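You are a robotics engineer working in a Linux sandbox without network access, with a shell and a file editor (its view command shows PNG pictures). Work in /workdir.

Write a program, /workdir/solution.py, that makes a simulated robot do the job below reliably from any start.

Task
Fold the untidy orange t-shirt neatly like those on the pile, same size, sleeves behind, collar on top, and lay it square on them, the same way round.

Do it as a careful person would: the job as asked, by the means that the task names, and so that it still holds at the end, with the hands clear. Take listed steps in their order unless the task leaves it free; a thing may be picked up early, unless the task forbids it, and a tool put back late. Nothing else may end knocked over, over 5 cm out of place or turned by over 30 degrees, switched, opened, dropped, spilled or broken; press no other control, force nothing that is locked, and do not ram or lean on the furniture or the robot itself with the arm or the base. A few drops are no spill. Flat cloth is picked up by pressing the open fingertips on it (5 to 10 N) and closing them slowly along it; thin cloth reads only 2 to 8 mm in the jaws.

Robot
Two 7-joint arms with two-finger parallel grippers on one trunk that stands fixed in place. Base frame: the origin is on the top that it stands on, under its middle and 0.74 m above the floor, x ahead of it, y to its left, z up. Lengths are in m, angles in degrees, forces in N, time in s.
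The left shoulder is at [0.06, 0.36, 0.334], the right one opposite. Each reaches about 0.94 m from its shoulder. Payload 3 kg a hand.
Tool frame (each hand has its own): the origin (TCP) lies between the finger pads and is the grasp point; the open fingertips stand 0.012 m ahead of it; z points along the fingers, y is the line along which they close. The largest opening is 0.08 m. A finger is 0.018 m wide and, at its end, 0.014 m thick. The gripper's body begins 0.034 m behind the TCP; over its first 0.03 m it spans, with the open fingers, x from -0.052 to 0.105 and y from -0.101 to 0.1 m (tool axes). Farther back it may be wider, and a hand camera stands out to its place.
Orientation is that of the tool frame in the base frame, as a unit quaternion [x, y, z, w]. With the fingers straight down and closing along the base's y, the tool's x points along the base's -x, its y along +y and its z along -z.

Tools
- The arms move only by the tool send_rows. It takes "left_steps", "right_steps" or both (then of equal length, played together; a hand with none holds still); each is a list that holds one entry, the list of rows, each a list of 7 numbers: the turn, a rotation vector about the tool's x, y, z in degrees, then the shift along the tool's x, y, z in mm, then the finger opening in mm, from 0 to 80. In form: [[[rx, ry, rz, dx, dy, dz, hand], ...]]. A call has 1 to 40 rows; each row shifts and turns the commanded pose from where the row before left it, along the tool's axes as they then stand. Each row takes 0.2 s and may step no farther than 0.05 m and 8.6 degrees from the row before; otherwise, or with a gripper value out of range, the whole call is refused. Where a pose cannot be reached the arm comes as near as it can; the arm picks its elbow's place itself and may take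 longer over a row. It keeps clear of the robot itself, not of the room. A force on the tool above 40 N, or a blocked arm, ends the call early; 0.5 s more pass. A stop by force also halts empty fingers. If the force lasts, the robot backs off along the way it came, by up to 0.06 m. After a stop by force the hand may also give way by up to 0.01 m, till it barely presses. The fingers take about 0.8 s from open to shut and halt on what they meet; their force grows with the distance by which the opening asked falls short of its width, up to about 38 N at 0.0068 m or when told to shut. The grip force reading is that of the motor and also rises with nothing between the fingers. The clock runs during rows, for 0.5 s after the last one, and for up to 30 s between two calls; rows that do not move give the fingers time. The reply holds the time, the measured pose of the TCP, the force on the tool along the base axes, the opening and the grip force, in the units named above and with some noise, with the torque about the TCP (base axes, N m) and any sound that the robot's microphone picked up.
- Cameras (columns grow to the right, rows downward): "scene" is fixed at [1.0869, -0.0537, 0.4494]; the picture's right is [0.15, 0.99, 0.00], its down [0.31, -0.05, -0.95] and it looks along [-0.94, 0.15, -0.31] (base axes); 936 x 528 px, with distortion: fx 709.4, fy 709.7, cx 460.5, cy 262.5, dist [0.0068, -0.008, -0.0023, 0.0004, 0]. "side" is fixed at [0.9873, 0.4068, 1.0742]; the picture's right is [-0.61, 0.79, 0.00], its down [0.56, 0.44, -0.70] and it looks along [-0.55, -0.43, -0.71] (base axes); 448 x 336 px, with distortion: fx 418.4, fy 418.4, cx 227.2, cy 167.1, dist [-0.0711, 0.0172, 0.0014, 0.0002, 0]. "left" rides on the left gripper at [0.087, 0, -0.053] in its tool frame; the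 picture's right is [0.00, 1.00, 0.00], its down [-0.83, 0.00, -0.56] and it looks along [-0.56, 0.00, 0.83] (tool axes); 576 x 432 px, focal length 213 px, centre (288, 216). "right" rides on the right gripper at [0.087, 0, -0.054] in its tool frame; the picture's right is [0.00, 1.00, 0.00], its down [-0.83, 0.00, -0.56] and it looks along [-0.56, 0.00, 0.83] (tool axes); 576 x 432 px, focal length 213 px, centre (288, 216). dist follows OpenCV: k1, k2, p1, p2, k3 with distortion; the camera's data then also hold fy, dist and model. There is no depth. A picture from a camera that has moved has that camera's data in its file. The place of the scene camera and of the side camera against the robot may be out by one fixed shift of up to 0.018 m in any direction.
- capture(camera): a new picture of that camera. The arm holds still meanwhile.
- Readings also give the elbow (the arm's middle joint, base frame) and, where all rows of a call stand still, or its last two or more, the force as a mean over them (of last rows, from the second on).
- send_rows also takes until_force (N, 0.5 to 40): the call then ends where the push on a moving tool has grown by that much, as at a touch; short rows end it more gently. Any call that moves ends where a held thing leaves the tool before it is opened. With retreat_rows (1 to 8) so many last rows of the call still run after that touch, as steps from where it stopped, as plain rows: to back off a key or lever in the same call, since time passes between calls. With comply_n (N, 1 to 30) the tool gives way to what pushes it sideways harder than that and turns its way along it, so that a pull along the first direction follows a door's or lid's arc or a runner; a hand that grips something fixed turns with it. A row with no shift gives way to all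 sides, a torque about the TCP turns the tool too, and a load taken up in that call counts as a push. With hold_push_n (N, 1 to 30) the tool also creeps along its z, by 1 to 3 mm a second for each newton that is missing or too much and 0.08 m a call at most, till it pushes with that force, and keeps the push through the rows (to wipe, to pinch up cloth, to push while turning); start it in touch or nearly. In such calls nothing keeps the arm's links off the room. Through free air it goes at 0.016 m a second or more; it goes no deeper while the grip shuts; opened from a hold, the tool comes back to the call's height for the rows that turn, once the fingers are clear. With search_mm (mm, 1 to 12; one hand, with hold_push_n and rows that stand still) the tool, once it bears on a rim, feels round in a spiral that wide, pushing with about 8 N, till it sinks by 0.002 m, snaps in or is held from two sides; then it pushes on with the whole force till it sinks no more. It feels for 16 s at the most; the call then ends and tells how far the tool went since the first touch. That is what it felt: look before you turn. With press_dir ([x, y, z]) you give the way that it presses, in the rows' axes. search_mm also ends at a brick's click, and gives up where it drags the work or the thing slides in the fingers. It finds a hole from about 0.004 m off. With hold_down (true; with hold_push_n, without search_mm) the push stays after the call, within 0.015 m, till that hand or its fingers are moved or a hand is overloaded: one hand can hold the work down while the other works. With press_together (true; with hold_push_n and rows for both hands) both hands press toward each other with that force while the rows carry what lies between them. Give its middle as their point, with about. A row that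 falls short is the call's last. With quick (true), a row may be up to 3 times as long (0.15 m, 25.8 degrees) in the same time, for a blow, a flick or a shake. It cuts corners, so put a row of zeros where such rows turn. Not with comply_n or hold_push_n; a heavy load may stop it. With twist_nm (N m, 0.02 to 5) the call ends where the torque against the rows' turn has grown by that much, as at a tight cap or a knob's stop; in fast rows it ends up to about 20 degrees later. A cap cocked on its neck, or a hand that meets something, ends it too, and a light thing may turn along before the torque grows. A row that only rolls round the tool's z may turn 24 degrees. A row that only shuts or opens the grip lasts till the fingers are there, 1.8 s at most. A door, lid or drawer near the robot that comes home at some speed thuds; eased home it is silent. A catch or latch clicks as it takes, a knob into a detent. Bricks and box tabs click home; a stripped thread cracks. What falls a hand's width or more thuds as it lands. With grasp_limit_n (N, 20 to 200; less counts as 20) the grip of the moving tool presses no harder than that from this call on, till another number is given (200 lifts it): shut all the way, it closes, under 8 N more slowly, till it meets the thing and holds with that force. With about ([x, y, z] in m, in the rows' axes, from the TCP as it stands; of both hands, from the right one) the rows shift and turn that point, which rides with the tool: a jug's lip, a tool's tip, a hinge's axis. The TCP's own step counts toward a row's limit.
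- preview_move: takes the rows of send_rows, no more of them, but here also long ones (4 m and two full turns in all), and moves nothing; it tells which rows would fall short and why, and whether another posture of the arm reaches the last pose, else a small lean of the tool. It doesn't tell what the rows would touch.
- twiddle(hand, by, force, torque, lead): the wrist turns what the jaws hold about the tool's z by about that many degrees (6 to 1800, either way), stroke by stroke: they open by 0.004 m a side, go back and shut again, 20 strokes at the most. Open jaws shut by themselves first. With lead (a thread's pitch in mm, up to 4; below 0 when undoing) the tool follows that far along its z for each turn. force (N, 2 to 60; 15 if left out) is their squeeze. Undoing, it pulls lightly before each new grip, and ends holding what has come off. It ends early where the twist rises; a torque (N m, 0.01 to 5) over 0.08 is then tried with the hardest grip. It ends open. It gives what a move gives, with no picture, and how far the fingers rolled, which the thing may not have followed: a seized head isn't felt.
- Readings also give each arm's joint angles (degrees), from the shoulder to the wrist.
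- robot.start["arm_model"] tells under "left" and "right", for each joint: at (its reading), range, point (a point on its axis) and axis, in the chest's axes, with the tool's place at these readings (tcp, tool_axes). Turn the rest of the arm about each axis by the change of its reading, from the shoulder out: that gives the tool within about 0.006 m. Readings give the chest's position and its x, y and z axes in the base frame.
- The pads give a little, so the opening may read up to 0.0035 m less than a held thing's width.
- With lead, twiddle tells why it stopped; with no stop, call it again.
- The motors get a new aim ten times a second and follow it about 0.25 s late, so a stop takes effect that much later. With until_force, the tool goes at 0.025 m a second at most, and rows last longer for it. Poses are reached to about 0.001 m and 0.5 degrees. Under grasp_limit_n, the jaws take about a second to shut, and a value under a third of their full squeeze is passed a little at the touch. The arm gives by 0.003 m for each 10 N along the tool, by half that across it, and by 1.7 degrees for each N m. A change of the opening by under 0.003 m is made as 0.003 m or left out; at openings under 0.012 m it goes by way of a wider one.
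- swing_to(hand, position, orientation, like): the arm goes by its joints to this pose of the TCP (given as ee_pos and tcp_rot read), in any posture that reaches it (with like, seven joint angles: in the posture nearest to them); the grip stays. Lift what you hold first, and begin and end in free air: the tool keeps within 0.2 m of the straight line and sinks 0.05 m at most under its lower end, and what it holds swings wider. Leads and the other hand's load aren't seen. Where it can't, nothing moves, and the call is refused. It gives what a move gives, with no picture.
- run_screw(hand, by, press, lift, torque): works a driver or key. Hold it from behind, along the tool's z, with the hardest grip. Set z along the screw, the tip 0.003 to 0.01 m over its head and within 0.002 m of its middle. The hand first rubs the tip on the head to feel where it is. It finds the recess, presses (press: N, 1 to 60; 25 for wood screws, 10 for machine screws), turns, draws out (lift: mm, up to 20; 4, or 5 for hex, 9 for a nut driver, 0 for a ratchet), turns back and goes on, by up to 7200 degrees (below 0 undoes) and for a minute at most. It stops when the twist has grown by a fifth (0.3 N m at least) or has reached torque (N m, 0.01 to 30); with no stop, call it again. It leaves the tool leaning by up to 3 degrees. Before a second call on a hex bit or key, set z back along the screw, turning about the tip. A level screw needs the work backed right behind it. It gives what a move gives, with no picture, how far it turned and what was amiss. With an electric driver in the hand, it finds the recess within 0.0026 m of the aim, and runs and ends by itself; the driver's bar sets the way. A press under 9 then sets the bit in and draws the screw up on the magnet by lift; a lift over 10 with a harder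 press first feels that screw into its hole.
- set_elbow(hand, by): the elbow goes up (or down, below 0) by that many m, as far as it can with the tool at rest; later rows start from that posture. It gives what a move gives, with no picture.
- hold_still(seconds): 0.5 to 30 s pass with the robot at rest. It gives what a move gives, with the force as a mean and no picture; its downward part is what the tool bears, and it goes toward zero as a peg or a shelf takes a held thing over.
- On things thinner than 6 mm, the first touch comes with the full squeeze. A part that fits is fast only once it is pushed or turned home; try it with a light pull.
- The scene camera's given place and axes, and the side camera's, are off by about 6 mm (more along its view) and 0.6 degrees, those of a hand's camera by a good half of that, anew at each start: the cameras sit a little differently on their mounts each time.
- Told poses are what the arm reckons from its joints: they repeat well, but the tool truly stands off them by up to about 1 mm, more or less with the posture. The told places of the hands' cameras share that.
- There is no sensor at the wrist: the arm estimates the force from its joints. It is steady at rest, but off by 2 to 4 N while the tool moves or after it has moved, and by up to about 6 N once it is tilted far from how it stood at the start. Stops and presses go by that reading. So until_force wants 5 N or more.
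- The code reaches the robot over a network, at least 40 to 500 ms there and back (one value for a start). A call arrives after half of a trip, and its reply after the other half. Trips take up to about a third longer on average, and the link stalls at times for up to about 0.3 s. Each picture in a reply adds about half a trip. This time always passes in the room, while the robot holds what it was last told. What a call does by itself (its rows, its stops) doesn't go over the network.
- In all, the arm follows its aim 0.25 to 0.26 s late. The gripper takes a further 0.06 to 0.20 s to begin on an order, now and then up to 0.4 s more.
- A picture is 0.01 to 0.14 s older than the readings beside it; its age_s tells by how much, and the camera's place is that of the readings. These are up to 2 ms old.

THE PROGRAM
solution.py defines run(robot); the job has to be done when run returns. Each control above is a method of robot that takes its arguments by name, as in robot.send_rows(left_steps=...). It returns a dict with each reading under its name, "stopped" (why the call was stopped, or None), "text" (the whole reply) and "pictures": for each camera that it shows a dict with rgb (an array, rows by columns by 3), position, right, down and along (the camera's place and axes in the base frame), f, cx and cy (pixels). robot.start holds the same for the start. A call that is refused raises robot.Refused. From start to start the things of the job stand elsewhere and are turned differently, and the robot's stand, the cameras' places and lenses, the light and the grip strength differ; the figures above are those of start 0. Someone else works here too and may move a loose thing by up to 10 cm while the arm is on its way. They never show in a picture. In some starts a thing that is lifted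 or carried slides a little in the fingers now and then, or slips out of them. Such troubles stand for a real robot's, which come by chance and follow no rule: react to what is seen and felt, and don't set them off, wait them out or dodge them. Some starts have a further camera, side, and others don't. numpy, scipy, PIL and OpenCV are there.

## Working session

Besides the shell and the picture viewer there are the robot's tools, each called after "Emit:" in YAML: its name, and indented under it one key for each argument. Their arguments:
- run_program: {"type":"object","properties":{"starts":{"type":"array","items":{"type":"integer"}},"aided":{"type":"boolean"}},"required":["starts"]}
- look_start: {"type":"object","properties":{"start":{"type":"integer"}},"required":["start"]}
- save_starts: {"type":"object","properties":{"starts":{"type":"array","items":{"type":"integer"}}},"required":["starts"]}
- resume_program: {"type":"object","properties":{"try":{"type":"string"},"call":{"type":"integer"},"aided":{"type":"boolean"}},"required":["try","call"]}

Start 0 reads:
clock: 0.0
left_ee_pos: [0.5814, 0.2933, 0.3361]
left_tcp_rot: [0.0, 1.0, 0.001, -0.001]
left_ft_force: [0.0, 0.0, 0.0]
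left_ft_torque: [0.0, 0.0, 0.0]
left_width: 0.08
left_grip_force: 0.0
left_joint angles: [4.7, -3.8, 2.5, 122.4, 0.1, 61.4, 7.2]
left_elbow: [0.121, 0.351, 0.6551]
right_ee_pos: [0.5681, -0.2157, 0.3122]
right_tcp_rot: [0.001, 1.0, 0.0, -0.001]
right_ft_force: [0.0, 0.0, 0.0]
right_ft_torque: [0.0, 0.0, 0.0]
right_width: 0.08
right_grip_force: 0.0
right_joint angles: [9.8, -2.1, 6.0, 124.0, 0.3, 58.2, 15.8]
right_elbow: [0.128, -0.339, 0.6529]
chest position: [0.0001, 0.0001, 0.334]
chest axes: [[1.0, 0.0, 0.0], [0.0, 1.0, 0.0], [0.0, 0.0, 1.0]]
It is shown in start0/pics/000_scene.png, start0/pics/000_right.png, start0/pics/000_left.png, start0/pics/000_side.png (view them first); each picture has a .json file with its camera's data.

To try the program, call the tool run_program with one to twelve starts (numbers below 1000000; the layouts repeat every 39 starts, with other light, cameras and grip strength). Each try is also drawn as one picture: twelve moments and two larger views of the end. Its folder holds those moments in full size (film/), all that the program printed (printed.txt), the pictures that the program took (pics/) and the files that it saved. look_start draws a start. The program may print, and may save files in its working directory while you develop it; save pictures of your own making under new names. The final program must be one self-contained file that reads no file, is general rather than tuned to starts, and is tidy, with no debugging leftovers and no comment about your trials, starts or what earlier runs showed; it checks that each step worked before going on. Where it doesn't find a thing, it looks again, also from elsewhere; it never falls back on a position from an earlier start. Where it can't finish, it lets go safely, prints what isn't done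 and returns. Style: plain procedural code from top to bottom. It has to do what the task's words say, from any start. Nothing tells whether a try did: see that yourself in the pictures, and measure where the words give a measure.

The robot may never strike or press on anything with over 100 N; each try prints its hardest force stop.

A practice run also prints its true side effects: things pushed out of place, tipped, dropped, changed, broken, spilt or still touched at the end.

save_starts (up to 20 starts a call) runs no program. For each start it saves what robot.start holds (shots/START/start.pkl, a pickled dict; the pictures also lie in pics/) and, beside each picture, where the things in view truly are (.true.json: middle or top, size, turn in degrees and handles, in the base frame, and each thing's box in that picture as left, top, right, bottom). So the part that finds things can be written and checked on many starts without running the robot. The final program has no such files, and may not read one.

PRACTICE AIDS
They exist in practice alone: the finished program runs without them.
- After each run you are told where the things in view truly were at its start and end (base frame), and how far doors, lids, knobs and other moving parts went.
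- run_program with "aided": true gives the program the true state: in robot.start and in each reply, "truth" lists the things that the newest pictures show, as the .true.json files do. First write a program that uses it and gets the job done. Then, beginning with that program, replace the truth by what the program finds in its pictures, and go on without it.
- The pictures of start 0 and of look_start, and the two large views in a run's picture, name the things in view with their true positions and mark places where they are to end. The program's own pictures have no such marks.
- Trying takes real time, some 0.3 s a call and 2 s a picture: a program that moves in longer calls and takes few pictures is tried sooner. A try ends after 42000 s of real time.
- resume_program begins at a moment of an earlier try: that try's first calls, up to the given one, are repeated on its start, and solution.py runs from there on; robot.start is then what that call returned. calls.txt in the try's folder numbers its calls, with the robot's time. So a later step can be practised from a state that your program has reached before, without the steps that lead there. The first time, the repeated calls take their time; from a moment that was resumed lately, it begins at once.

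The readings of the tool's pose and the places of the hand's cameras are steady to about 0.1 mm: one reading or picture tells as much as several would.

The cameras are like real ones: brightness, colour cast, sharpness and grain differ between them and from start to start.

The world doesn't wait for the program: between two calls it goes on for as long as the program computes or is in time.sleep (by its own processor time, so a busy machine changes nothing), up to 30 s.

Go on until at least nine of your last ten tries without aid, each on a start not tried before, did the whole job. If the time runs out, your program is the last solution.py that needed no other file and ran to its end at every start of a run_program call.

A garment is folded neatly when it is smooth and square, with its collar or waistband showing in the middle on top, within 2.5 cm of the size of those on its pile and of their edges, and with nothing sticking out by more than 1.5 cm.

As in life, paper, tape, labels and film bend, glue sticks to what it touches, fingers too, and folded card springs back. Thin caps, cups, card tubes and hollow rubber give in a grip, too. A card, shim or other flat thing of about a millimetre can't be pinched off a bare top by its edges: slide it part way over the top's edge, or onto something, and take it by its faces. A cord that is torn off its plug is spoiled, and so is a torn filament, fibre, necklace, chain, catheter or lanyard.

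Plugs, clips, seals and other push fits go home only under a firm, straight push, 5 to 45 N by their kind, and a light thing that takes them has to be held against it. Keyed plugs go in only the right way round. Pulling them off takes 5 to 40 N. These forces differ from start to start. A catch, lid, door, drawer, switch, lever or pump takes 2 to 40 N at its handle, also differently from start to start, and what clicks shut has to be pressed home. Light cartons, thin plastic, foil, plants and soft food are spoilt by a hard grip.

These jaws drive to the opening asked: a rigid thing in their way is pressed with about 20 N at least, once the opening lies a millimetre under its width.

```bash
cd /workdir; ls -laR . | head -60; cat start0/pics/*.json; nproc; free -g; python3 -V
```

```text
.:
total 16
drwxr-xr-x  4 agent agent 4096 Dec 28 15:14 .
drwxr-xr-x 22 root  root  4096 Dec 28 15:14 ..
drwxr-xr-x  2 agent agent 4096 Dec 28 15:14 pics
drwxr-xr-x  3 agent agent 4096 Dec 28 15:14 start0

./pics:
total 8
drwxr-xr-x 2 agent agent 4096 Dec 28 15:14 .
drwxr-xr-x 4 agent agent 4096 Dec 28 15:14 ..

./start0:
total 12
drwxr-xr-x 3 agent agent 4096 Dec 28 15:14 .
drwxr-xr-x 4 agent agent 4096 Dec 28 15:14 ..
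drwxr-xr-x 2 agent agent 4096 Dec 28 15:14 pics

./start0/pics:
total 1456
drwxr-xr-x 2 agent agent   4096 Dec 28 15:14 .
drwxr-xr-x 3 agent agent   4096 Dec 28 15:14 ..
-rw-r--r-- 1 agent agent    192 Jan  1  1970 000_left.json
-rw-r--r-- 1 agent agent 348155 Jan  1  1970 000_left.png
-rw-r--r-- 1 agent agent    197 Jan  1  1970 000_right.json
-rw-r--r-- 1 agent agent 308582 Jan  1  1970 000_right.png
-rw-r--r-- 1 agent agent    273 Jan  1  1970 000_scene.json
-rw-r--r-- 1 agent agent 554969 Jan  1  1970 000_scene.png
-rw-r--r-- 1 agent agent    276 Jan  1  1970 000_side.json
-rw-r--r-- 1 agent agent 248404 Jan  1  1970 000_side.png
{"position": [0.495, 0.2936, 0.3892], "right": [0.0005, 1.0, 0.0018], "down": [0.826, -0.0015, 0.5637], "along": [0.5637, 0.0012, -0.826], "f": 212.9, "cx": 288.0, "cy": 216.0, "age_s": 0.015}{"position": [0.4815, -0.2145, 0.3658], "right": [0.0035, 1.0, 0.0013], "down": [0.8267, -0.0037, 0.5627], "along": [0.5627, -0.0009, -0.8267], "f": 212.9, "cx": 288.0, "cy": 216.0, "age_s": 0.043}{"position": [1.0869, -0.0537, 0.4494], "right": [0.1549, 0.9879, 0.0], "down": [0.3063, -0.048, -0.9507], "along": [-0.9393, 0.1472, -0.31], "f": 709.4, "cx": 460.5, "cy": 262.5, "fy": 709.7, "dist": [0.0068, -0.008, -0.0023, 0.0004, 0], "model": "radial", "age_s": 0.102}{"position": [0.9873, 0.4068, 1.0742], "right": [-0.6136, 0.7896, 0.0], "down": [0.5629, 0.4374, -0.7013], "along": [-0.5538, -0.4303, -0.7129], "f": 418.4, "cx": 227.2, "cy": 167.1, "fy": 418.4, "dist": [-0.0711, 0.0172, 0.0014, 0.0002, 0], "model": "radial", "age_s": 0.062}2
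               total        used        free      shared  buff/cache   available
Mem:               3           0           3           0           0           3
Swap:              0           0           0
Python 3.13.15
```

View /workdir/start0/pics/000_scene.png

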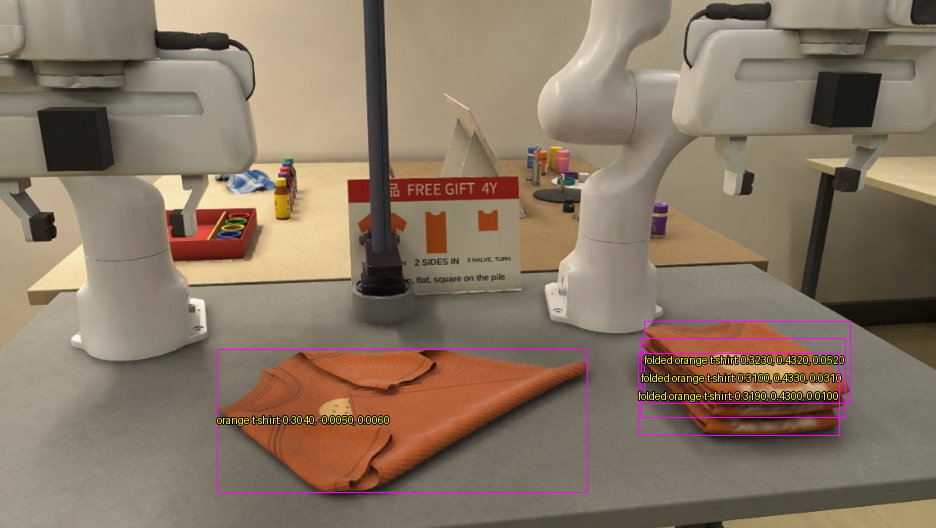

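View /workdir/start0/pics/000_right.png

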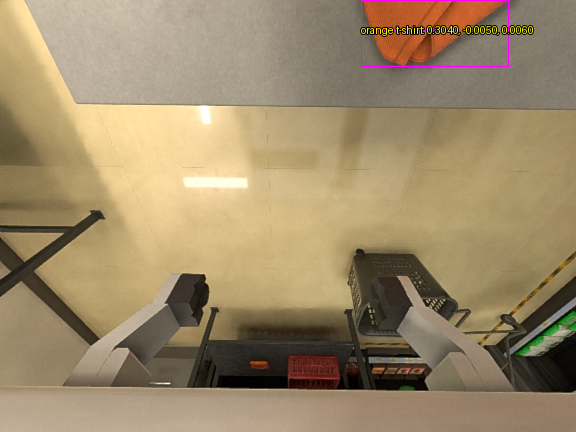

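View /workdir/start0/pics/000_left.png

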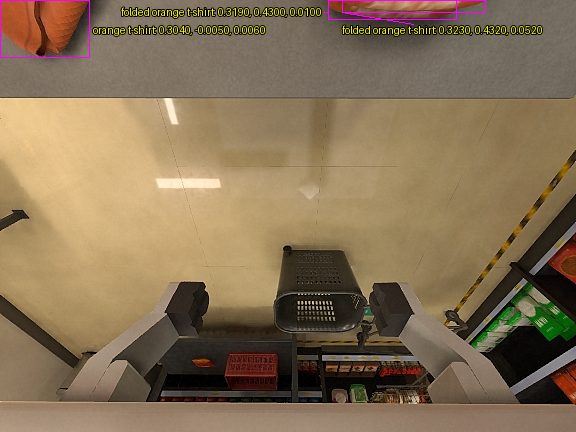

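View /workdir/start0/pics/000_side.png

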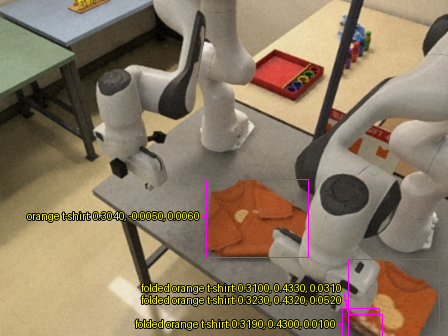

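Emit:
save_starts:
  starts: [0,1,2,3,4,5,6,7,8,9,10,11,12,13,14,15,16,17,18,19]

```text
shots/0: start.pkl, pics/000_scene.true.json, pics/000_right.true.json, pics/000_left.true.json, pics/000_side.true.json
shots/1: start.pkl, pics/000_scene.true.json, pics/000_right.true.json, pics/000_left.true.json, pics/000_side.true.json
shots/2: start.pkl, pics/000_scene.true.json, pics/000_right.true.json, pics/000_left.true.json, pics/000_side.true.json
shots/3: start.pkl, pics/000_scene.true.json, pics/000_right.true.json, pics/000_left.true.json, pics/000_side.true.json
shots/4: start.pkl, pics/000_scene.true.json, pics/000_right.true.json, pics/000_left.true.json, pics/000_side.true.json
shots/5: start.pkl, pics/000_scene.true.json, pics/000_right.true.json, pics/000_left.true.json, pics/000_side.true.json
shots/6: start.pkl, pics/000_scene.true.json, pics/000_right.true.json, pics/000_left.true.json, pics/000_side.true.json
shots/7: start.pkl, pics/000_scene.true.json, pics/000_right.true.json, pics/000_left.true.json, pics/000_side.true.json
shots/8: start.pkl, pics/000_scene.true.json, pics/000_right.true.json, pics/000_left.true.json, pics/000_side.true.json
shots/9: start.pkl, pics/000_scene.true.json, pics/000_right.true.json, pics/000_left.true.json, pics/000_side.true.json
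shots/10: start.pkl, pics/000_scene.true.json, pics/000_right.true.json, pics/000_left.true.json, pics/000_side.true.json
shots/11: start.pkl, pics/000_scene.true.json, pics/000_right.true.json, pics/000_left.true.json, pics/000_side.true.json
shots/12: start.pkl, pics/000_scene.true.json, pics/000_right.true.json, pics/000_left.true.json, pics/000_side.true.json
shots/13: start.pkl, pics/000_scene.true.json, pics/000_right.true.json, pics/000_left.true.json, pics/000_side.true.json
shots/14: start.pkl, pics/000_scene.true.json, pics/000_right.true.json, pics/000_left.true.json, pics/000_side.true.json
shots/15: start.pkl, pics/000_scene.true.json, pics/000_right.true.json, pics/000_left.true.json, pics/000_side.true.json
shots/16: start.pkl, pics/000_scene.true.json, pics/000_right.true.json, pics/000_left.true.json, pics/000_side.true.json
shots/17: start.pkl, pics/000_scene.true.json, pics/000_right.true.json, pics/000_left.true.json, pics/000_side.true.json
shots/18: start.pkl, pics/000_scene.true.json, pics/000_right.true.json, pics/000_left.true.json, pics/000_side.true.json
shots/19: start.pkl, pics/000_scene.true.json, pics/000_right.true.json, pics/000_left.true.json, pics/000_side.true.json
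```

```bash
cd /workdir; ls shots shots/0 shots/0/pics; cat shots/0/pics/*scene*.true.json; pip list 2>/dev/null; which gcc g++ cc
```

```text
shots:
0
1
10
11
12
13
14
15
16
17
18
19
2
3
4
5
6
7
8
9

shots/0:
pics
start.pkl

shots/0/pics:
000_left.json
000_left.png
000_left.true.json
000_right.json
000_right.png
000_right.true.json
000_scene.json
000_scene.png
000_scene.true.json
000_side.json
000_side.png
000_side.true.json
{"time_s": 0.0, "things": [{"name": "orange t-shirt", "centre": [0.304, -0.005, 0.006], "corners": [[0.251, 0.259, 0.008], [0.176, 0.08, 0.01], [0.287, -0.217, 0.004], [0.476, -0.061, 0.011]], "top_z": 0.021, "own_corners": [[0.279, -0.062, 0.013], [0.243, 0.258, 0.013], [0.282, -0.024, 0.017], [0.384, -0.023, 0.021]], "lies_open": 0.6, "neck": [0.242, -0.182, 0.002], "box": [217, 349, 587, 492]}, {"name": "folded orange t-shirt", "centre": [0.323, 0.432, 0.052], "size": [0.189, 0.229, 0.021], "yaw": 90.0, "tilt": 0, "foot_top_z": [0.042, 0.062], "box": [644, 321, 850, 403]}, {"name": "folded orange t-shirt", "centre": [0.31, 0.433, 0.031], "size": [0.189, 0.229, 0.021], "yaw": 91.0, "tilt": 0, "foot_top_z": [0.018, 0.043], "box": [641, 338, 845, 417]}, {"name": "folded orange t-shirt", "centre": [0.319, 0.43, 0.01], "size": [0.189, 0.229, 0.021], "yaw": 89.0, "tilt": 0, "foot_top_z": [-0.002, 0.022], "box": [638, 353, 839, 435]}]}which: no gcc in (/usr/local/sbin:/usr/local/bin:/usr/sbin:/usr/bin:/sbin:/bin)
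which: no g++ in (/usr/local/sbin:/usr/local/bin:/usr/sbin:/usr/bin:/sbin:/bin)
which: no cc in (/usr/local/sbin:/usr/local/bin:/usr/sbin:/usr/bin:/sbin:/bin)
```

```bash
cd /workdir; python3 -c "
import pickle,json,numpy as np,cv2,scipy
print(np.__version__,cv2.__version__,scipy.__version__)
s=pickle.load(open('shots/0/start.pkl','rb'))
for k,v in s.items():
    if k=='pictures':
        for c,p in v.items(): print(c,{a:(b if a!='rgb' else b.shape) for a,b in p.items()})
    else: print(k,repr(v))
for i in range(20):
    t=json.load(open(f'shots/{i}/pics/000_scene.true.json'))
    print(i)
    for th in t['things']:
        th.pop('box',None)
        print('   ',th)
"; python3 -c "import numba"; python3 -c "import matplotlib"; python3 -c "import torch";python3 -c "import skimage"; ls $(python3 -c "import site;print(site.getsitepackages()[0])")
```

```text
2.3.5 4.12.0 1.16.1
stopped None
text 'clock: 0.0\nleft_ee_pos: [0.5814, 0.2933, 0.3361]\nleft_tcp_rot: [0.0, 1.0, 0.001, -0.001]\nleft_ft_force: [0.0, 0.0, 0.0]\nleft_ft_torque: [0.0, 0.0, 0.0]\nleft_width: 0.08\nleft_grip_force: 0.0\nleft_joint angles: [4.7, -3.8, 2.5, 122.4, 0.1, 61.4, 7.2]\nleft_elbow: [0.121, 0.351, 0.6551]\nright_ee_pos: [0.5681, -0.2157, 0.3122]\nright_tcp_rot: [0.001, 1.0, 0.0, -0.001]\nright_ft_force: [0.0, 0.0, 0.0]\nright_ft_torque: [0.0, 0.0, 0.0]\nright_width: 0.08\nright_grip_force: 0.0\nright_joint angles: [9.8, -2.1, 6.0, 124.0, 0.3, 58.2, 15.8]\nright_elbow: [0.128, -0.339, 0.6529]\nchest position: [0.0001, 0.0001, 0.334]\nchest axes: [[1.0, 0.0, 0.0], [0.0, 1.0, 0.0], [0.0, 0.0, 1.0]]'
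clock 0.0
left_ee_pos [0.5814, 0.2933, 0.3361]
left_tcp_rot [0.0, 1.0, 0.001, -0.001]
left_ft_force [0.0, 0.0, 0.0]
left_ft_torque [0.0, 0.0, 0.0]
left_width 0.08
left_grip_force 0.0
left_joint angles [4.7, -3.8, 2.5, 122.4, 0.1, 61.4, 7.2]
left_elbow [0.121, 0.351, 0.6551]
right_ee_pos [0.5681, -0.2157, 0.3122]
right_tcp_rot [0.001, 1.0, 0.0, -0.001]
right_ft_force [0.0, 0.0, 0.0]
right_ft_torque [0.0, 0.0, 0.0]
right_width 0.08
right_grip_force 0.0
right_joint angles [9.8, -2.1, 6.0, 124.0, 0.3, 58.2, 15.8]
right_elbow [0.128, -0.339, 0.6529]
chest position [0.0001, 0.0001, 0.334]
chest axes [[1.0, 0.0, 0.0], [0.0, 1.0, 0.0], [0.0, 0.0, 1.0]]
scene {'position': array([ 1.0869, -0.0537,  0.4494]), 'right': array([0.1549, 0.9879, 0.    ]), 'down': array([ 0.3063, -0.048 , -0.9507]), 'along': array([-0.9393,  0.1472, -0.31  ]), 'f': 709.4, 'cx': 460.5, 'cy': 262.5, 'fy': 709.7, 'dist': array([ 0.0068, -0.008 , -0.0023,  0.0004,  0.    ]), 'model': 'radial', 'age_s': 0.102, 'rgb': (528, 936, 3)}
right {'position': array([ 0.4815, -0.2145,  0.3658]), 'right': array([0.0035, 1.    , 0.0013]), 'down': array([ 0.8267, -0.0037,  0.5627]), 'along': array([ 0.5627, -0.0009, -0.8267]), 'f': 212.9, 'cx': 288.0, 'cy': 216.0, 'age_s': 0.043, 'rgb': (432, 576, 3)}
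left {'position': array([0.495 , 0.2936, 0.3892]), 'right': array([5.0e-04, 1.0e+00, 1.8e-03]), 'down': array([ 0.826 , -0.0015,  0.5637]), 'along': array([ 0.5637,  0.0012, -0.826 ]), 'f': 212.9, 'cx': 288.0, 'cy': 216.0, 'age_s': 0.015, 'rgb': (432, 576, 3)}
side {'position': array([0.9873, 0.4068, 1.0742]), 'right': array([-0.6136,  0.7896,  0.    ]), 'down': array([ 0.5629,  0.4374, -0.7013]), 'along': array([-0.5538, -0.4303, -0.7129]), 'f': 418.4, 'cx': 227.2, 'cy': 167.1, 'fy': 418.4, 'dist': array([-0.0711,  0.0172,  0.0014,  0.0002,  0.    ]), 'model': 'radial', 'age_s': 0.062, 'rgb': (336, 448, 3)}
arm_model {'left': {'at': [4.73, -3.78, 2.51, 122.44, 0.14, 61.4, 7.2], 'range': [[-164.0, 164.0], [-99.0, 99.0], [-164.0, 164.0], [6.0, 174.0], [-164.0, 164.0], [-33.0, 179.0], [-209.0, 119.0]], 'point': [[0.06, 0.36, 0.0], [0.06, 0.36, 0.0], [0.0392, 0.3617, 0.3153], [0.1209, 0.3513, 0.3208], [0.4944, 0.3042, 0.209], [0.4944, 0.3042, 0.209], [0.5817, 0.2933, 0.1019]], 'axis': [[0.0, 0.0, -1.0], [0.0825, 0.9966, 0.0], [0.0658, -0.0054, -0.9978], [0.126, 0.992, 0.0029], [-0.8707, 0.1092, 0.4796], [0.1249, 0.9922, 0.0008], [0.0009, -0.0009, 1.0]], 'slides': [False, False, False, False, False, False, False], 'tcp': [0.5816, 0.2934, 0.0019], 'tool_axes': [[-1.0, -0.0005, 0.0009], [-0.0005, 1.0, 0.0009], [-0.0009, 0.0009, -1.0]]}, 'right': {'at': [9.78, -2.06, 6.02, 124.0, 0.32, 58.15, 15.77], 'range': [[-164.0, 164.0], [-99.0, 99.0], [-164.0, 164.0], [6.0, 174.0], [-164.0, 164.0], [-33.0, 179.0], [-209.0, 119.0]], 'point': [[0.06, -0.36, 0.0], [0.06, -0.36, 0.0], [0.0488, -0.3619, 0.3158], [0.1281, -0.3395, 0.3188], [0.4838, -0.2394, 0.1855], [0.4838, -0.2394, 0.1855], [0.5683, -0.2156, 0.0784]], 'axis': [[0.0, 0.0, 1.0], [-0.1699, 0.9855, 0.0], [-0.0354, -0.0061, 0.9994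], [-0.2722, 0.9622, -0.0038], [0.817, 0.229, -0.5293], [-0.2694, 0.963, 0.001], [-0.0021, 0.0004, -1.0]], 'slides': [False, False, False, False, False, False, False], 'tcp': [0.5681, -0.2156, -0.0216], 'tool_axes': [[-1.0, 0.0025, 0.0021], [0.0025, 1.0, 0.0004], [-0.0021, 0.0004, -1.0]]}}
0
    {'name': 'orange t-shirt', 'centre': [0.304, -0.005, 0.006], 'corners': [[0.251, 0.259, 0.008], [0.176, 0.08, 0.01], [0.287, -0.217, 0.004], [0.476, -0.061, 0.011]], 'top_z': 0.021, 'own_corners': [[0.279, -0.062, 0.013], [0.243, 0.258, 0.013], [0.282, -0.024, 0.017], [0.384, -0.023, 0.021]], 'lies_open': 0.6, 'neck': [0.242, -0.182, 0.002]}
    {'name': 'folded orange t-shirt', 'centre': [0.323, 0.432, 0.052], 'size': [0.189, 0.229, 0.021], 'yaw': 90.0, 'tilt': 0, 'foot_top_z': [0.042, 0.062]}
    {'name': 'folded orange t-shirt', 'centre': [0.31, 0.433, 0.031], 'size': [0.189, 0.229, 0.021], 'yaw': 91.0, 'tilt': 0, 'foot_top_z': [0.018, 0.043]}
    {'name': 'folded orange t-shirt', 'centre': [0.319, 0.43, 0.01], 'size': [0.189, 0.229, 0.021], 'yaw': 89.0, 'tilt': 0, 'foot_top_z': [-0.002, 0.022]}
1
    {'name': 'orange t-shirt', 'centre': [0.314, -0.012, 0.006], 'corners': [[0.24, 0.247, 0.008], [0.179, 0.062, 0.01], [0.313, -0.224, 0.004], [0.49, -0.054, 0.011]], 'top_z': 0.021, 'own_corners': [[0.293, -0.071, 0.013], [0.231, 0.245, 0.013], [0.293, -0.032, 0.017], [0.395, -0.023, 0.021]], 'lies_open': 0.6, 'neck': [0.266, -0.193, 0.002]}
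    {'name': 'folded orange t-shirt', 'centre': [0.323, 0.432, 0.052], 'size': [0.189, 0.229, 0.021], 'yaw': 90.0, 'tilt': 0, 'foot_top_z': [0.042, 0.062]}
    {'name': 'folded orange t-shirt', 'centre': [0.31, 0.433, 0.031], 'size': [0.189, 0.229, 0.021], 'yaw': 91.0, 'tilt': 0, 'foot_top_z': [0.018, 0.043]}
    {'name': 'folded orange t-shirt', 'centre': [0.319, 0.43, 0.01], 'size': [0.189, 0.229, 0.021], 'yaw': 89.0, 'tilt': 0, 'foot_top_z': [-0.002, 0.022]}
2
    {'name': 'orange t-shirt', 'centre': [0.229, -0.015, 0.006], 'corners': [[0.249, 0.254, 0.008], [0.128, 0.101, 0.01], [0.156, -0.214, 0.004], [0.38, -0.114, 0.011]], 'top_z': 0.021, 'own_corners': [[0.19, -0.063, 0.013], [0.24, 0.255, 0.013], [0.203, -0.027, 0.017], [0.302, -0.053, 0.021]], 'lies_open': 0.6, 'neck': [0.122, -0.169, 0.002]}
    {'name': 'folded orange t-shirt', 'centre': [0.323, 0.432, 0.052], 'size': [0.189, 0.229, 0.021], 'yaw': 90.0, 'tilt': 0, 'foot_top_z': [0.042, 0.062]}
    {'name': 'folded orange t-shirt', 'centre': [0.31, 0.433, 0.031], 'size': [0.189, 0.229, 0.021], 'yaw': 91.0, 'tilt': 0, 'foot_top_z': [0.018, 0.043]}
    {'name': 'folded orange t-shirt', 'centre': [0.319, 0.43, 0.01], 'size': [0.189, 0.229, 0.021], 'yaw': 89.0, 'tilt': 0, 'foot_top_z': [-0.002, 0.022]}
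3
    {'name': 'orange t-shirt', 'centre': [0.251, -0.003, 0.006], 'corners': [[0.184, 0.258, 0.008], [0.119, 0.075, 0.01], [0.245, -0.215, 0.004], [0.426, -0.049, 0.011]], 'top_z': 0.021, 'own_corners': [[0.229, -0.061, 0.013], [0.176, 0.256, 0.013], [0.23, -0.023, 0.017], [0.333, -0.016, 0.021]], 'lies_open': 0.6, 'neck': [0.199, -0.183, 0.002]}
    {'name': 'folded orange t-shirt', 'centre': [0.323, 0.432, 0.052], 'size': [0.189, 0.229, 0.021], 'yaw': 90.0, 'tilt': 0, 'foot_top_z': [0.042, 0.062]}
    {'name': 'folded orange t-shirt', 'centre': [0.31, 0.433, 0.031], 'size': [0.189, 0.229, 0.021], 'yaw': 91.0, 'tilt': 0, 'foot_top_z': [0.018, 0.043]}
    {'name': 'folded orange t-shirt', 'centre': [0.319, 0.43, 0.01], 'size': [0.189, 0.229, 0.021], 'yaw': 89.0, 'tilt': 0, 'foot_top_z': [-0.002, 0.022]}
4
    {'name': 'orange t-shirt', 'centre': [0.321, -0.04, 0.006], 'corners': [[0.246, 0.218, 0.008], [0.186, 0.033, 0.01], [0.321, -0.253, 0.004], [0.497, -0.081, 0.011]], 'top_z': 0.021, 'own_corners': [[0.3, -0.099, 0.013], [0.237, 0.217, 0.013], [0.3, -0.061, 0.017], [0.402, -0.051, 0.021]], 'lies_open': 0.6, 'neck': [0.274, -0.222, 0.002]}
    {'name': 'folded orange t-shirt', 'centre': [0.323, 0.432, 0.052], 'size': [0.189, 0.229, 0.021], 'yaw': 90.0, 'tilt': 0, 'foot_top_z': [0.042, 0.062]}
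    {'name': 'folded orange t-shirt', 'centre': [0.31, 0.433, 0.031], 'size': [0.189, 0.229, 0.021], 'yaw': 91.0, 'tilt': 0, 'foot_top_z': [0.018, 0.043]}
    {'name': 'folded orange t-shirt', 'centre': [0.319, 0.43, 0.01], 'size': [0.189, 0.229, 0.021], 'yaw': 89.0, 'tilt': 0, 'foot_top_z': [-0.002, 0.022]}
5
    {'name': 'orange t-shirt', 'centre': [0.233, -0.03, 0.006], 'corners': [[0.163, 0.23, 0.008], [0.1, 0.046, 0.01], [0.23, -0.242, 0.004], [0.409, -0.074, 0.011]], 'top_z': 0.021, 'own_corners': [[0.212, -0.088, 0.013], [0.155, 0.228, 0.013], [0.213, -0.05, 0.017], [0.315, -0.042, 0.021]], 'lies_open': 0.6, 'neck': [0.183, -0.211, 0.002]}
    {'name': 'folded orange t-shirt', 'centre': [0.323, 0.382, 0.052], 'size': [0.189, 0.229, 0.021], 'yaw': 90.0, 'tilt': 0, 'foot_top_z': [0.042, 0.062]}
    {'name': 'folded orange t-shirt', 'centre': [0.31, 0.383, 0.031], 'size': [0.189, 0.229, 0.021], 'yaw': 91.0, 'tilt': 0, 'foot_top_z': [0.018, 0.043]}
    {'name': 'folded orange t-shirt', 'centre': [0.319, 0.38, 0.01], 'size': [0.189, 0.229, 0.021], 'yaw': 89.0, 'tilt': 0, 'foot_top_z': [-0.002, 0.022]}
6
    {'name': 'orange t-shirt', 'centre': [0.241, -0.038, 0.006], 'corners': [[0.174, 0.223, 0.008], [0.109, 0.04, 0.01], [0.235, -0.25, 0.004], [0.416, -0.084, 0.011]], 'top_z': 0.021, 'own_corners': [[0.219, -0.096, 0.013], [0.166, 0.221, 0.013], [0.22, -0.058, 0.017], [0.323, -0.051, 0.021]], 'lies_open': 0.6, 'neck': [0.189, -0.218, 0.002]}
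    {'name': 'folded orange t-shirt', 'centre': [0.323, 0.432, 0.052], 'size': [0.189, 0.229, 0.021], 'yaw': 90.0, 'tilt': 0, 'foot_top_z': [0.042, 0.062]}
    {'name': 'folded orange t-shirt', 'centre': [0.31, 0.433, 0.031], 'size': [0.189, 0.229, 0.021], 'yaw': 91.0, 'tilt': 0, 'foot_top_z': [0.018, 0.043]}
    {'name': 'folded orange t-shirt', 'centre': [0.319, 0.43, 0.01], 'size': [0.189, 0.229, 0.021], 'yaw': 89.0, 'tilt': 0, 'foot_top_z': [-0.002, 0.022]}
7
    {'name': 'orange t-shirt', 'centre': [0.247, -0.004, 0.006], 'corners': [[0.252, 0.265, 0.008], [0.14, 0.106, 0.01], [0.185, -0.207, 0.004], [0.404, -0.095, 0.011]], 'top_z': 0.021, 'own_corners': [[0.211, -0.054, 0.013], [0.243, 0.266, 0.013], [0.222, -0.017, 0.017], [0.322, -0.038, 0.021]], 'lies_open': 0.6, 'neck': [0.149, -0.163, 0.002]}
    {'name': 'folded orange t-shirt', 'centre': [0.323, 0.432, 0.052], 'size': [0.189, 0.229, 0.021], 'yaw': 90.0, 'tilt': 0, 'foot_top_z': [0.042, 0.062]}
    {'name': 'folded orange t-shirt', 'centre': [0.31, 0.433, 0.031], 'size': [0.189, 0.229, 0.021], 'yaw': 91.0, 'tilt': 0, 'foot_top_z': [0.018, 0.043]}
    {'name': 'folded orange t-shirt', 'centre': [0.319, 0.43, 0.01], 'size': [0.189, 0.229, 0.021], 'yaw': 89.0, 'tilt': 0, 'foot_top_z': [-0.002, 0.022]}
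8
    {'name': 'orange t-shirt', 'centre': [0.221, -0.012, 0.006], 'corners': [[0.191, 0.256, 0.008], [0.1, 0.084, 0.01], [0.185, -0.221, 0.004], [0.387, -0.082, 0.011]], 'top_z': 0.021, 'own_corners': [[0.191, -0.066, 0.013], [0.183, 0.255, 0.013], [0.197, -0.028, 0.017], [0.299, -0.036, 0.021]], 'lies_open': 0.6, 'neck': [0.144, -0.183, 0.002]}
    {'name': 'folded orange t-shirt', 'centre': [0.323, 0.432, 0.052], 'size': [0.189, 0.229, 0.021], 'yaw': 90.0, 'tilt': 0, 'foot_top_z': [0.042, 0.062]}
    {'name': 'folded orange t-shirt', 'centre': [0.31, 0.433, 0.031], 'size': [0.189, 0.229, 0.021], 'yaw': 91.0, 'tilt': 0, 'foot_top_z': [0.018, 0.043]}
    {'name': 'folded orange t-shirt', 'centre': [0.319, 0.43, 0.01], 'size': [0.189, 0.229, 0.021], 'yaw': 89.0, 'tilt': 0, 'foot_top_z': [-0.002, 0.022]}
9
    {'name': 'orange t-shirt', 'centre': [0.247, -0.031, 0.006], 'corners': [[0.111, 0.202, 0.008], [0.098, 0.008, 0.01], [0.298, -0.236, 0.004], [0.427, -0.027, 0.011]], 'top_z': 0.021, 'own_corners': [[0.241, -0.093, 0.013], [0.103, 0.198, 0.013], [0.232, -0.055, 0.017], [0.328, -0.021, 0.021]], 'lies_open': 0.6, 'neck': [0.245, -0.218, 0.002]}
    {'name': 'folded orange t-shirt', 'centre': [0.323, 0.432, 0.052], 'size': [0.189, 0.229, 0.021], 'yaw': 90.0, 'tilt': 0, 'foot_top_z': [0.042, 0.062]}
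    {'name': 'folded orange t-shirt', 'centre': [0.31, 0.433, 0.031], 'size': [0.189, 0.229, 0.021], 'yaw': 91.0, 'tilt': 0, 'foot_top_z': [0.018, 0.043]}
    {'name': 'folded orange t-shirt', 'centre': [0.319, 0.43, 0.01], 'size': [0.189, 0.229, 0.021], 'yaw': 89.0, 'tilt': 0, 'foot_top_z': [-0.002, 0.022]}
10
    {'name': 'orange t-shirt', 'centre': [0.331, -0.025, 0.006], 'corners': [[0.28, 0.239, 0.008], [0.204, 0.061, 0.01], [0.312, -0.236, 0.004], [0.503, -0.082, 0.011]], 'top_z': 0.021, 'own_corners': [[0.305, -0.082, 0.013], [0.272, 0.238, 0.013], [0.309, -0.043, 0.017], [0.411, -0.043, 0.021]], 'lies_open': 0.6, 'neck': [0.268, -0.201, 0.002]}
    {'name': 'folded orange t-shirt', 'centre': [0.323, 0.432, 0.052], 'size': [0.189, 0.229, 0.021], 'yaw': 90.0, 'tilt': 0, 'foot_top_z': [0.042, 0.062]}
    {'name': 'folded orange t-shirt', 'centre': [0.31, 0.433, 0.031], 'size': [0.189, 0.229, 0.021], 'yaw': 91.0, 'tilt': 0, 'foot_top_z': [0.018, 0.043]}
    {'name': 'folded orange t-shirt', 'centre': [0.319, 0.43, 0.01], 'size': [0.189, 0.229, 0.021], 'yaw': 89.0, 'tilt': 0, 'foot_top_z': [-0.002, 0.022]}
11
    {'name': 'orange t-shirt', 'centre': [0.312, -0.024, 0.006], 'corners': [[0.289, 0.244, 0.008], [0.194, 0.074, 0.01], [0.27, -0.232, 0.004], [0.476, -0.099, 0.011]], 'top_z': 0.021, 'own_corners': [[0.28, -0.078, 0.013], [0.28, 0.244, 0.013], [0.288, -0.04, 0.017], [0.39, -0.051, 0.021]], 'lies_open': 0.6, 'neck': [0.23, -0.193, 0.002]}
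    {'name': 'folded orange t-shirt', 'centre': [0.323, 0.432, 0.052], 'size': [0.189, 0.229, 0.021], 'yaw': 90.0, 'tilt': 0, 'foot_top_z': [0.042, 0.062]}
    {'name': 'folded orange t-shirt', 'centre': [0.31, 0.433, 0.031], 'size': [0.189, 0.229, 0.021], 'yaw': 91.0, 'tilt': 0, 'foot_top_z': [0.018, 0.043]}
    {'name': 'folded orange t-shirt', 'centre': [0.319, 0.43, 0.01], 'size': [0.189, 0.229, 0.021], 'yaw': 89.0, 'tilt': 0, 'foot_top_z': [-0.002, 0.022]}
12
    {'name': 'orange t-shirt', 'centre': [0.293, -0.032, 0.006], 'corners': [[0.239, 0.232, 0.008], [0.165, 0.052, 0.01], [0.276, -0.244, 0.004], [0.466, -0.087, 0.011]], 'top_z': 0.021, 'own_corners': [[0.268, -0.089, 0.013], [0.231, 0.231, 0.013], [0.271, -0.051, 0.017], [0.374, -0.049, 0.021]], 'lies_open': 0.61, 'neck': [0.232, -0.209, 0.002]}
    {'name': 'folded orange t-shirt', 'centre': [0.323, 0.432, 0.052], 'size': [0.189, 0.229, 0.021], 'yaw': 90.0, 'tilt': 0, 'foot_top_z': [0.042, 0.062]}
    {'name': 'folded orange t-shirt', 'centre': [0.31, 0.433, 0.031], 'size': [0.189, 0.229, 0.021], 'yaw': 91.0, 'tilt': 0, 'foot_top_z': [0.018, 0.043]}
    {'name': 'folded orange t-shirt', 'centre': [0.319, 0.43, 0.01], 'size': [0.189, 0.229, 0.021], 'yaw': 89.0, 'tilt': 0, 'foot_top_z': [-0.002, 0.022]}
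13
    {'name': 'orange t-shirt', 'centre': [0.221, -0.02, 0.006], 'corners': [[0.276, 0.244, 0.008], [0.136, 0.108, 0.01], [0.122, -0.208, 0.004], [0.358, -0.138, 0.011]], 'top_z': 0.021, 'own_corners': [[0.176, -0.062, 0.013], [0.268, 0.246, 0.013], [0.194, -0.028, 0.017], [0.288, -0.067, 0.021]], 'lies_open': 0.6, 'neck': [0.095, -0.158, 0.002]}
    {'name': 'folded orange t-shirt', 'centre': [0.323, 0.432, 0.052], 'size': [0.189, 0.229, 0.021], 'yaw': 90.0, 'tilt': 0, 'foot_top_z': [0.042, 0.062]}
    {'name': 'folded orange t-shirt', 'centre': [0.31, 0.433, 0.031], 'size': [0.189, 0.229, 0.021], 'yaw': 91.0, 'tilt': 0, 'foot_top_z': [0.018, 0.043]}
    {'name': 'folded orange t-shirt', 'centre': [0.319, 0.43, 0.01], 'size': [0.189, 0.229, 0.021], 'yaw': 89.0, 'tilt': 0, 'foot_top_z': [-0.002, 0.022]}
14
    {'name': 'orange t-shirt', 'centre': [0.312, -0.024, 0.006], 'corners': [[0.3, 0.245, 0.008], [0.199, 0.079, 0.01], [0.263, -0.23, 0.004], [0.474, -0.104, 0.011]], 'top_z': 0.021, 'own_corners': [[0.279, -0.076, 0.013], [0.291, 0.245, 0.013], [0.288, -0.039, 0.017], [0.389, -0.053, 0.021]], 'lies_open': 0.6, 'neck': [0.225, -0.189, 0.002]}
    {'name': 'folded orange t-shirt', 'centre': [0.323, 0.432, 0.052], 'size': [0.189, 0.229, 0.021], 'yaw': 90.0, 'tilt': 0, 'foot_top_z': [0.042, 0.062]}
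    {'name': 'folded orange t-shirt', 'centre': [0.31, 0.433, 0.031], 'size': [0.189, 0.229, 0.021], 'yaw': 91.0, 'tilt': 0, 'foot_top_z': [0.018, 0.043]}
    {'name': 'folded orange t-shirt', 'centre': [0.319, 0.43, 0.01], 'size': [0.189, 0.229, 0.021], 'yaw': 89.0, 'tilt': 0, 'foot_top_z': [-0.002, 0.022]}
15
    {'name': 'orange t-shirt', 'centre': [0.281, -0.043, 0.006], 'corners': [[0.182, 0.208, 0.008], [0.14, 0.018, 0.01], [0.302, -0.254, 0.004], [0.461, -0.066, 0.011]], 'top_z': 0.021, 'own_corners': [[0.267, -0.103, 0.013], [0.174, 0.205, 0.013], [0.263, -0.065, 0.017], [0.363, -0.046, 0.021]], 'lies_open': 0.6, 'neck': [0.252, -0.228, 0.002]}
    {'name': 'folded orange t-shirt', 'centre': [0.323, 0.432, 0.052], 'size': [0.189, 0.229, 0.021], 'yaw': 90.0, 'tilt': 0, 'foot_top_z': [0.042, 0.062]}
    {'name': 'folded orange t-shirt', 'centre': [0.31, 0.433, 0.031], 'size': [0.189, 0.229, 0.021], 'yaw': 91.0, 'tilt': 0, 'foot_top_z': [0.018, 0.043]}
    {'name': 'folded orange t-shirt', 'centre': [0.319, 0.43, 0.01], 'size': [0.189, 0.229, 0.021], 'yaw': 89.0, 'tilt': 0, 'foot_top_z': [-0.002, 0.022]}
16
    {'name': 'orange t-shirt', 'centre': [0.239, 0.05, 0.006], 'corners': [[0.24, 0.319, 0.008], [0.131, 0.159, 0.01], [0.18, -0.154, 0.004], [0.397, -0.039, 0.011]], 'top_z': 0.021, 'own_corners': [[0.203, -0.001, 0.013], [0.232, 0.32, 0.013], [0.214, 0.036, 0.017], [0.315, 0.017, 0.021]], 'lies_open': 0.6, 'neck': [0.144, -0.111, 0.002]}
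    {'name': 'folded orange t-shirt', 'centre': [0.273, 0.482, 0.052], 'size': [0.189, 0.229, 0.021], 'yaw': 90.0, 'tilt': 0, 'foot_top_z': [0.042, 0.062]}
    {'name': 'folded orange t-shirt', 'centre': [0.26, 0.483, 0.031], 'size': [0.189, 0.229, 0.021], 'yaw': 91.0, 'tilt': 0, 'foot_top_z': [0.018, 0.043]}
    {'name': 'folded orange t-shirt', 'centre': [0.269, 0.48, 0.01], 'size': [0.189, 0.229, 0.021], 'yaw': 89.0, 'tilt': 0, 'foot_top_z': [-0.002, 0.022]}
17
    {'name': 'orange t-shirt', 'centre': [0.252, -0.033, 0.006], 'corners': [[0.163, 0.221, 0.008], [0.113, 0.033, 0.01], [0.264, -0.245, 0.004], [0.43, -0.064, 0.011]], 'top_z': 0.021, 'own_corners': [[0.235, -0.093, 0.013], [0.155, 0.219, 0.013], [0.233, -0.054, 0.017], [0.334, -0.039, 0.021]], 'lies_open': 0.6, 'neck': [0.215, -0.217, 0.002]}
    {'name': 'folded orange t-shirt', 'centre': [0.323, 0.432, 0.052], 'size': [0.189, 0.229, 0.021], 'yaw': 90.0, 'tilt': 0, 'foot_top_z': [0.042, 0.062]}
    {'name': 'folded orange t-shirt', 'centre': [0.31, 0.433, 0.031], 'size': [0.189, 0.229, 0.021], 'yaw': 91.0, 'tilt': 0, 'foot_top_z': [0.018, 0.043]}
    {'name': 'folded orange t-shirt', 'centre': [0.319, 0.43, 0.01], 'size': [0.189, 0.229, 0.021], 'yaw': 89.0, 'tilt': 0, 'foot_top_z': [-0.002, 0.022]}
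18
    {'name': 'orange t-shirt', 'centre': [0.305, -0.117, 0.006], 'corners': [[0.195, 0.129, 0.008], [0.161, -0.063, 0.01], [0.334, -0.327, 0.004], [0.485, -0.133, 0.011]], 'top_z': 0.021, 'own_corners': [[0.292, -0.178, 0.013], [0.187, 0.126, 0.013], [0.287, -0.14, 0.017], [0.387, -0.117, 0.021]], 'lies_open': 0.6, 'neck': [0.283, -0.303, 0.002]}
    {'name': 'folded orange t-shirt', 'centre': [0.323, 0.332, 0.052], 'size': [0.189, 0.229, 0.021], 'yaw': 90.0, 'tilt': 0, 'foot_top_z': [0.042, 0.062]}
    {'name': 'folded orange t-shirt', 'centre': [0.31, 0.333, 0.031], 'size': [0.189, 0.229, 0.021], 'yaw': 91.0, 'tilt': 0, 'foot_top_z': [0.018, 0.043]}
19
    {'name': 'orange t-shirt', 'centre': [0.266, 0.005, 0.006], 'corners': [[0.299, 0.272, 0.008], [0.171, 0.126, 0.01], [0.183, -0.19, 0.004], [0.412, -0.102, 0.011]], 'top_z': 0.021, 'own_corners': [[0.224, -0.041, 0.013], [0.291, 0.274, 0.013], [0.239, -0.006, 0.017], [0.337, -0.037, 0.021]], 'lies_open': 0.6, 'neck': [0.152, -0.144, 0.002]}
    {'name': 'folded orange t-shirt', 'centre': [0.323, 0.432, 0.052], 'size': [0.189, 0.229, 0.021], 'yaw': 90.0, 'tilt': 0, 'foot_top_z': [0.042, 0.062]}
    {'name': 'folded orange t-shirt', 'centre': [0.31, 0.433, 0.031], 'size': [0.189, 0.229, 0.021], 'yaw': 91.0, 'tilt': 0, 'foot_top_z': [0.018, 0.043]}
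    {'name': 'folded orange t-shirt', 'centre': [0.319, 0.43, 0.01], 'size': [0.189, 0.229, 0.021], 'yaw': 89.0, 'tilt': 0, 'foot_top_z': [-0.002, 0.022]}
OpenGL
PIL
__pycache__
absl
absl_py-2.2.2.dist-info
etils
etils-1.12.0.dist-info
fsspec
fsspec-2024.12.0.dist-info
glfw
glfw-2.10.0.dist-info
importlib_resources
importlib_resources-6.4.4.dist-info
mujoco
mujoco-3.10.0.dist-info
mujoco.libs
numpy
numpy-2.3.5.dist-info
numpy.libs
pillow-12.3.0.dist-info
pillow.libs
pyopengl-3.1.10.dist-info
scipy
scipy-1.16.1.dist-info
scipy.libs
typing_extensions-4.15.0.dist-info
typing_extensions.py
zipp
zipp-3.21.0.dist-infoTraceback (most recent call last):
  File "<string>", line 1, in <module>
    import numba
ModuleNotFoundError: No module named 'numba'
Traceback (most recent call last):
  File "<string>", line 1, in <module>
    import matplotlib
ModuleNotFoundError: No module named 'matplotlib'
Traceback (most recent call last):
  File "<string>", line 1, in <module>
    import torch
ModuleNotFoundError: No module named 'torch'
Traceback (most recent call last):
  File "<string>", line 1, in <module>
    import skimage
ModuleNotFoundError: No module named 'skimage'
```

```bash
cd /workdir; mkdir -p v; python3 -c "
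import cv2,numpy as np
for b in range(2):
  ims=[]
  for i in range(b*10,b*10+10):
    im=cv2.imread(f'shots/{i}/pics/000_scene.png'); im=cv2.resize(im,(624,352),interpolation=cv2.INTER_AREA)
    cv2.putText(im,str(i),(10,30),0,1,(0,255,0),2); ims.append(im)
  ims+= [ims[0]*0]*2
  cv2.imwrite(f'v/m{b}.png',np.vstack([np.hstack(ims[r*3:r*3+3]) for r in range(4)]))
"
```

```text
(no output)
```

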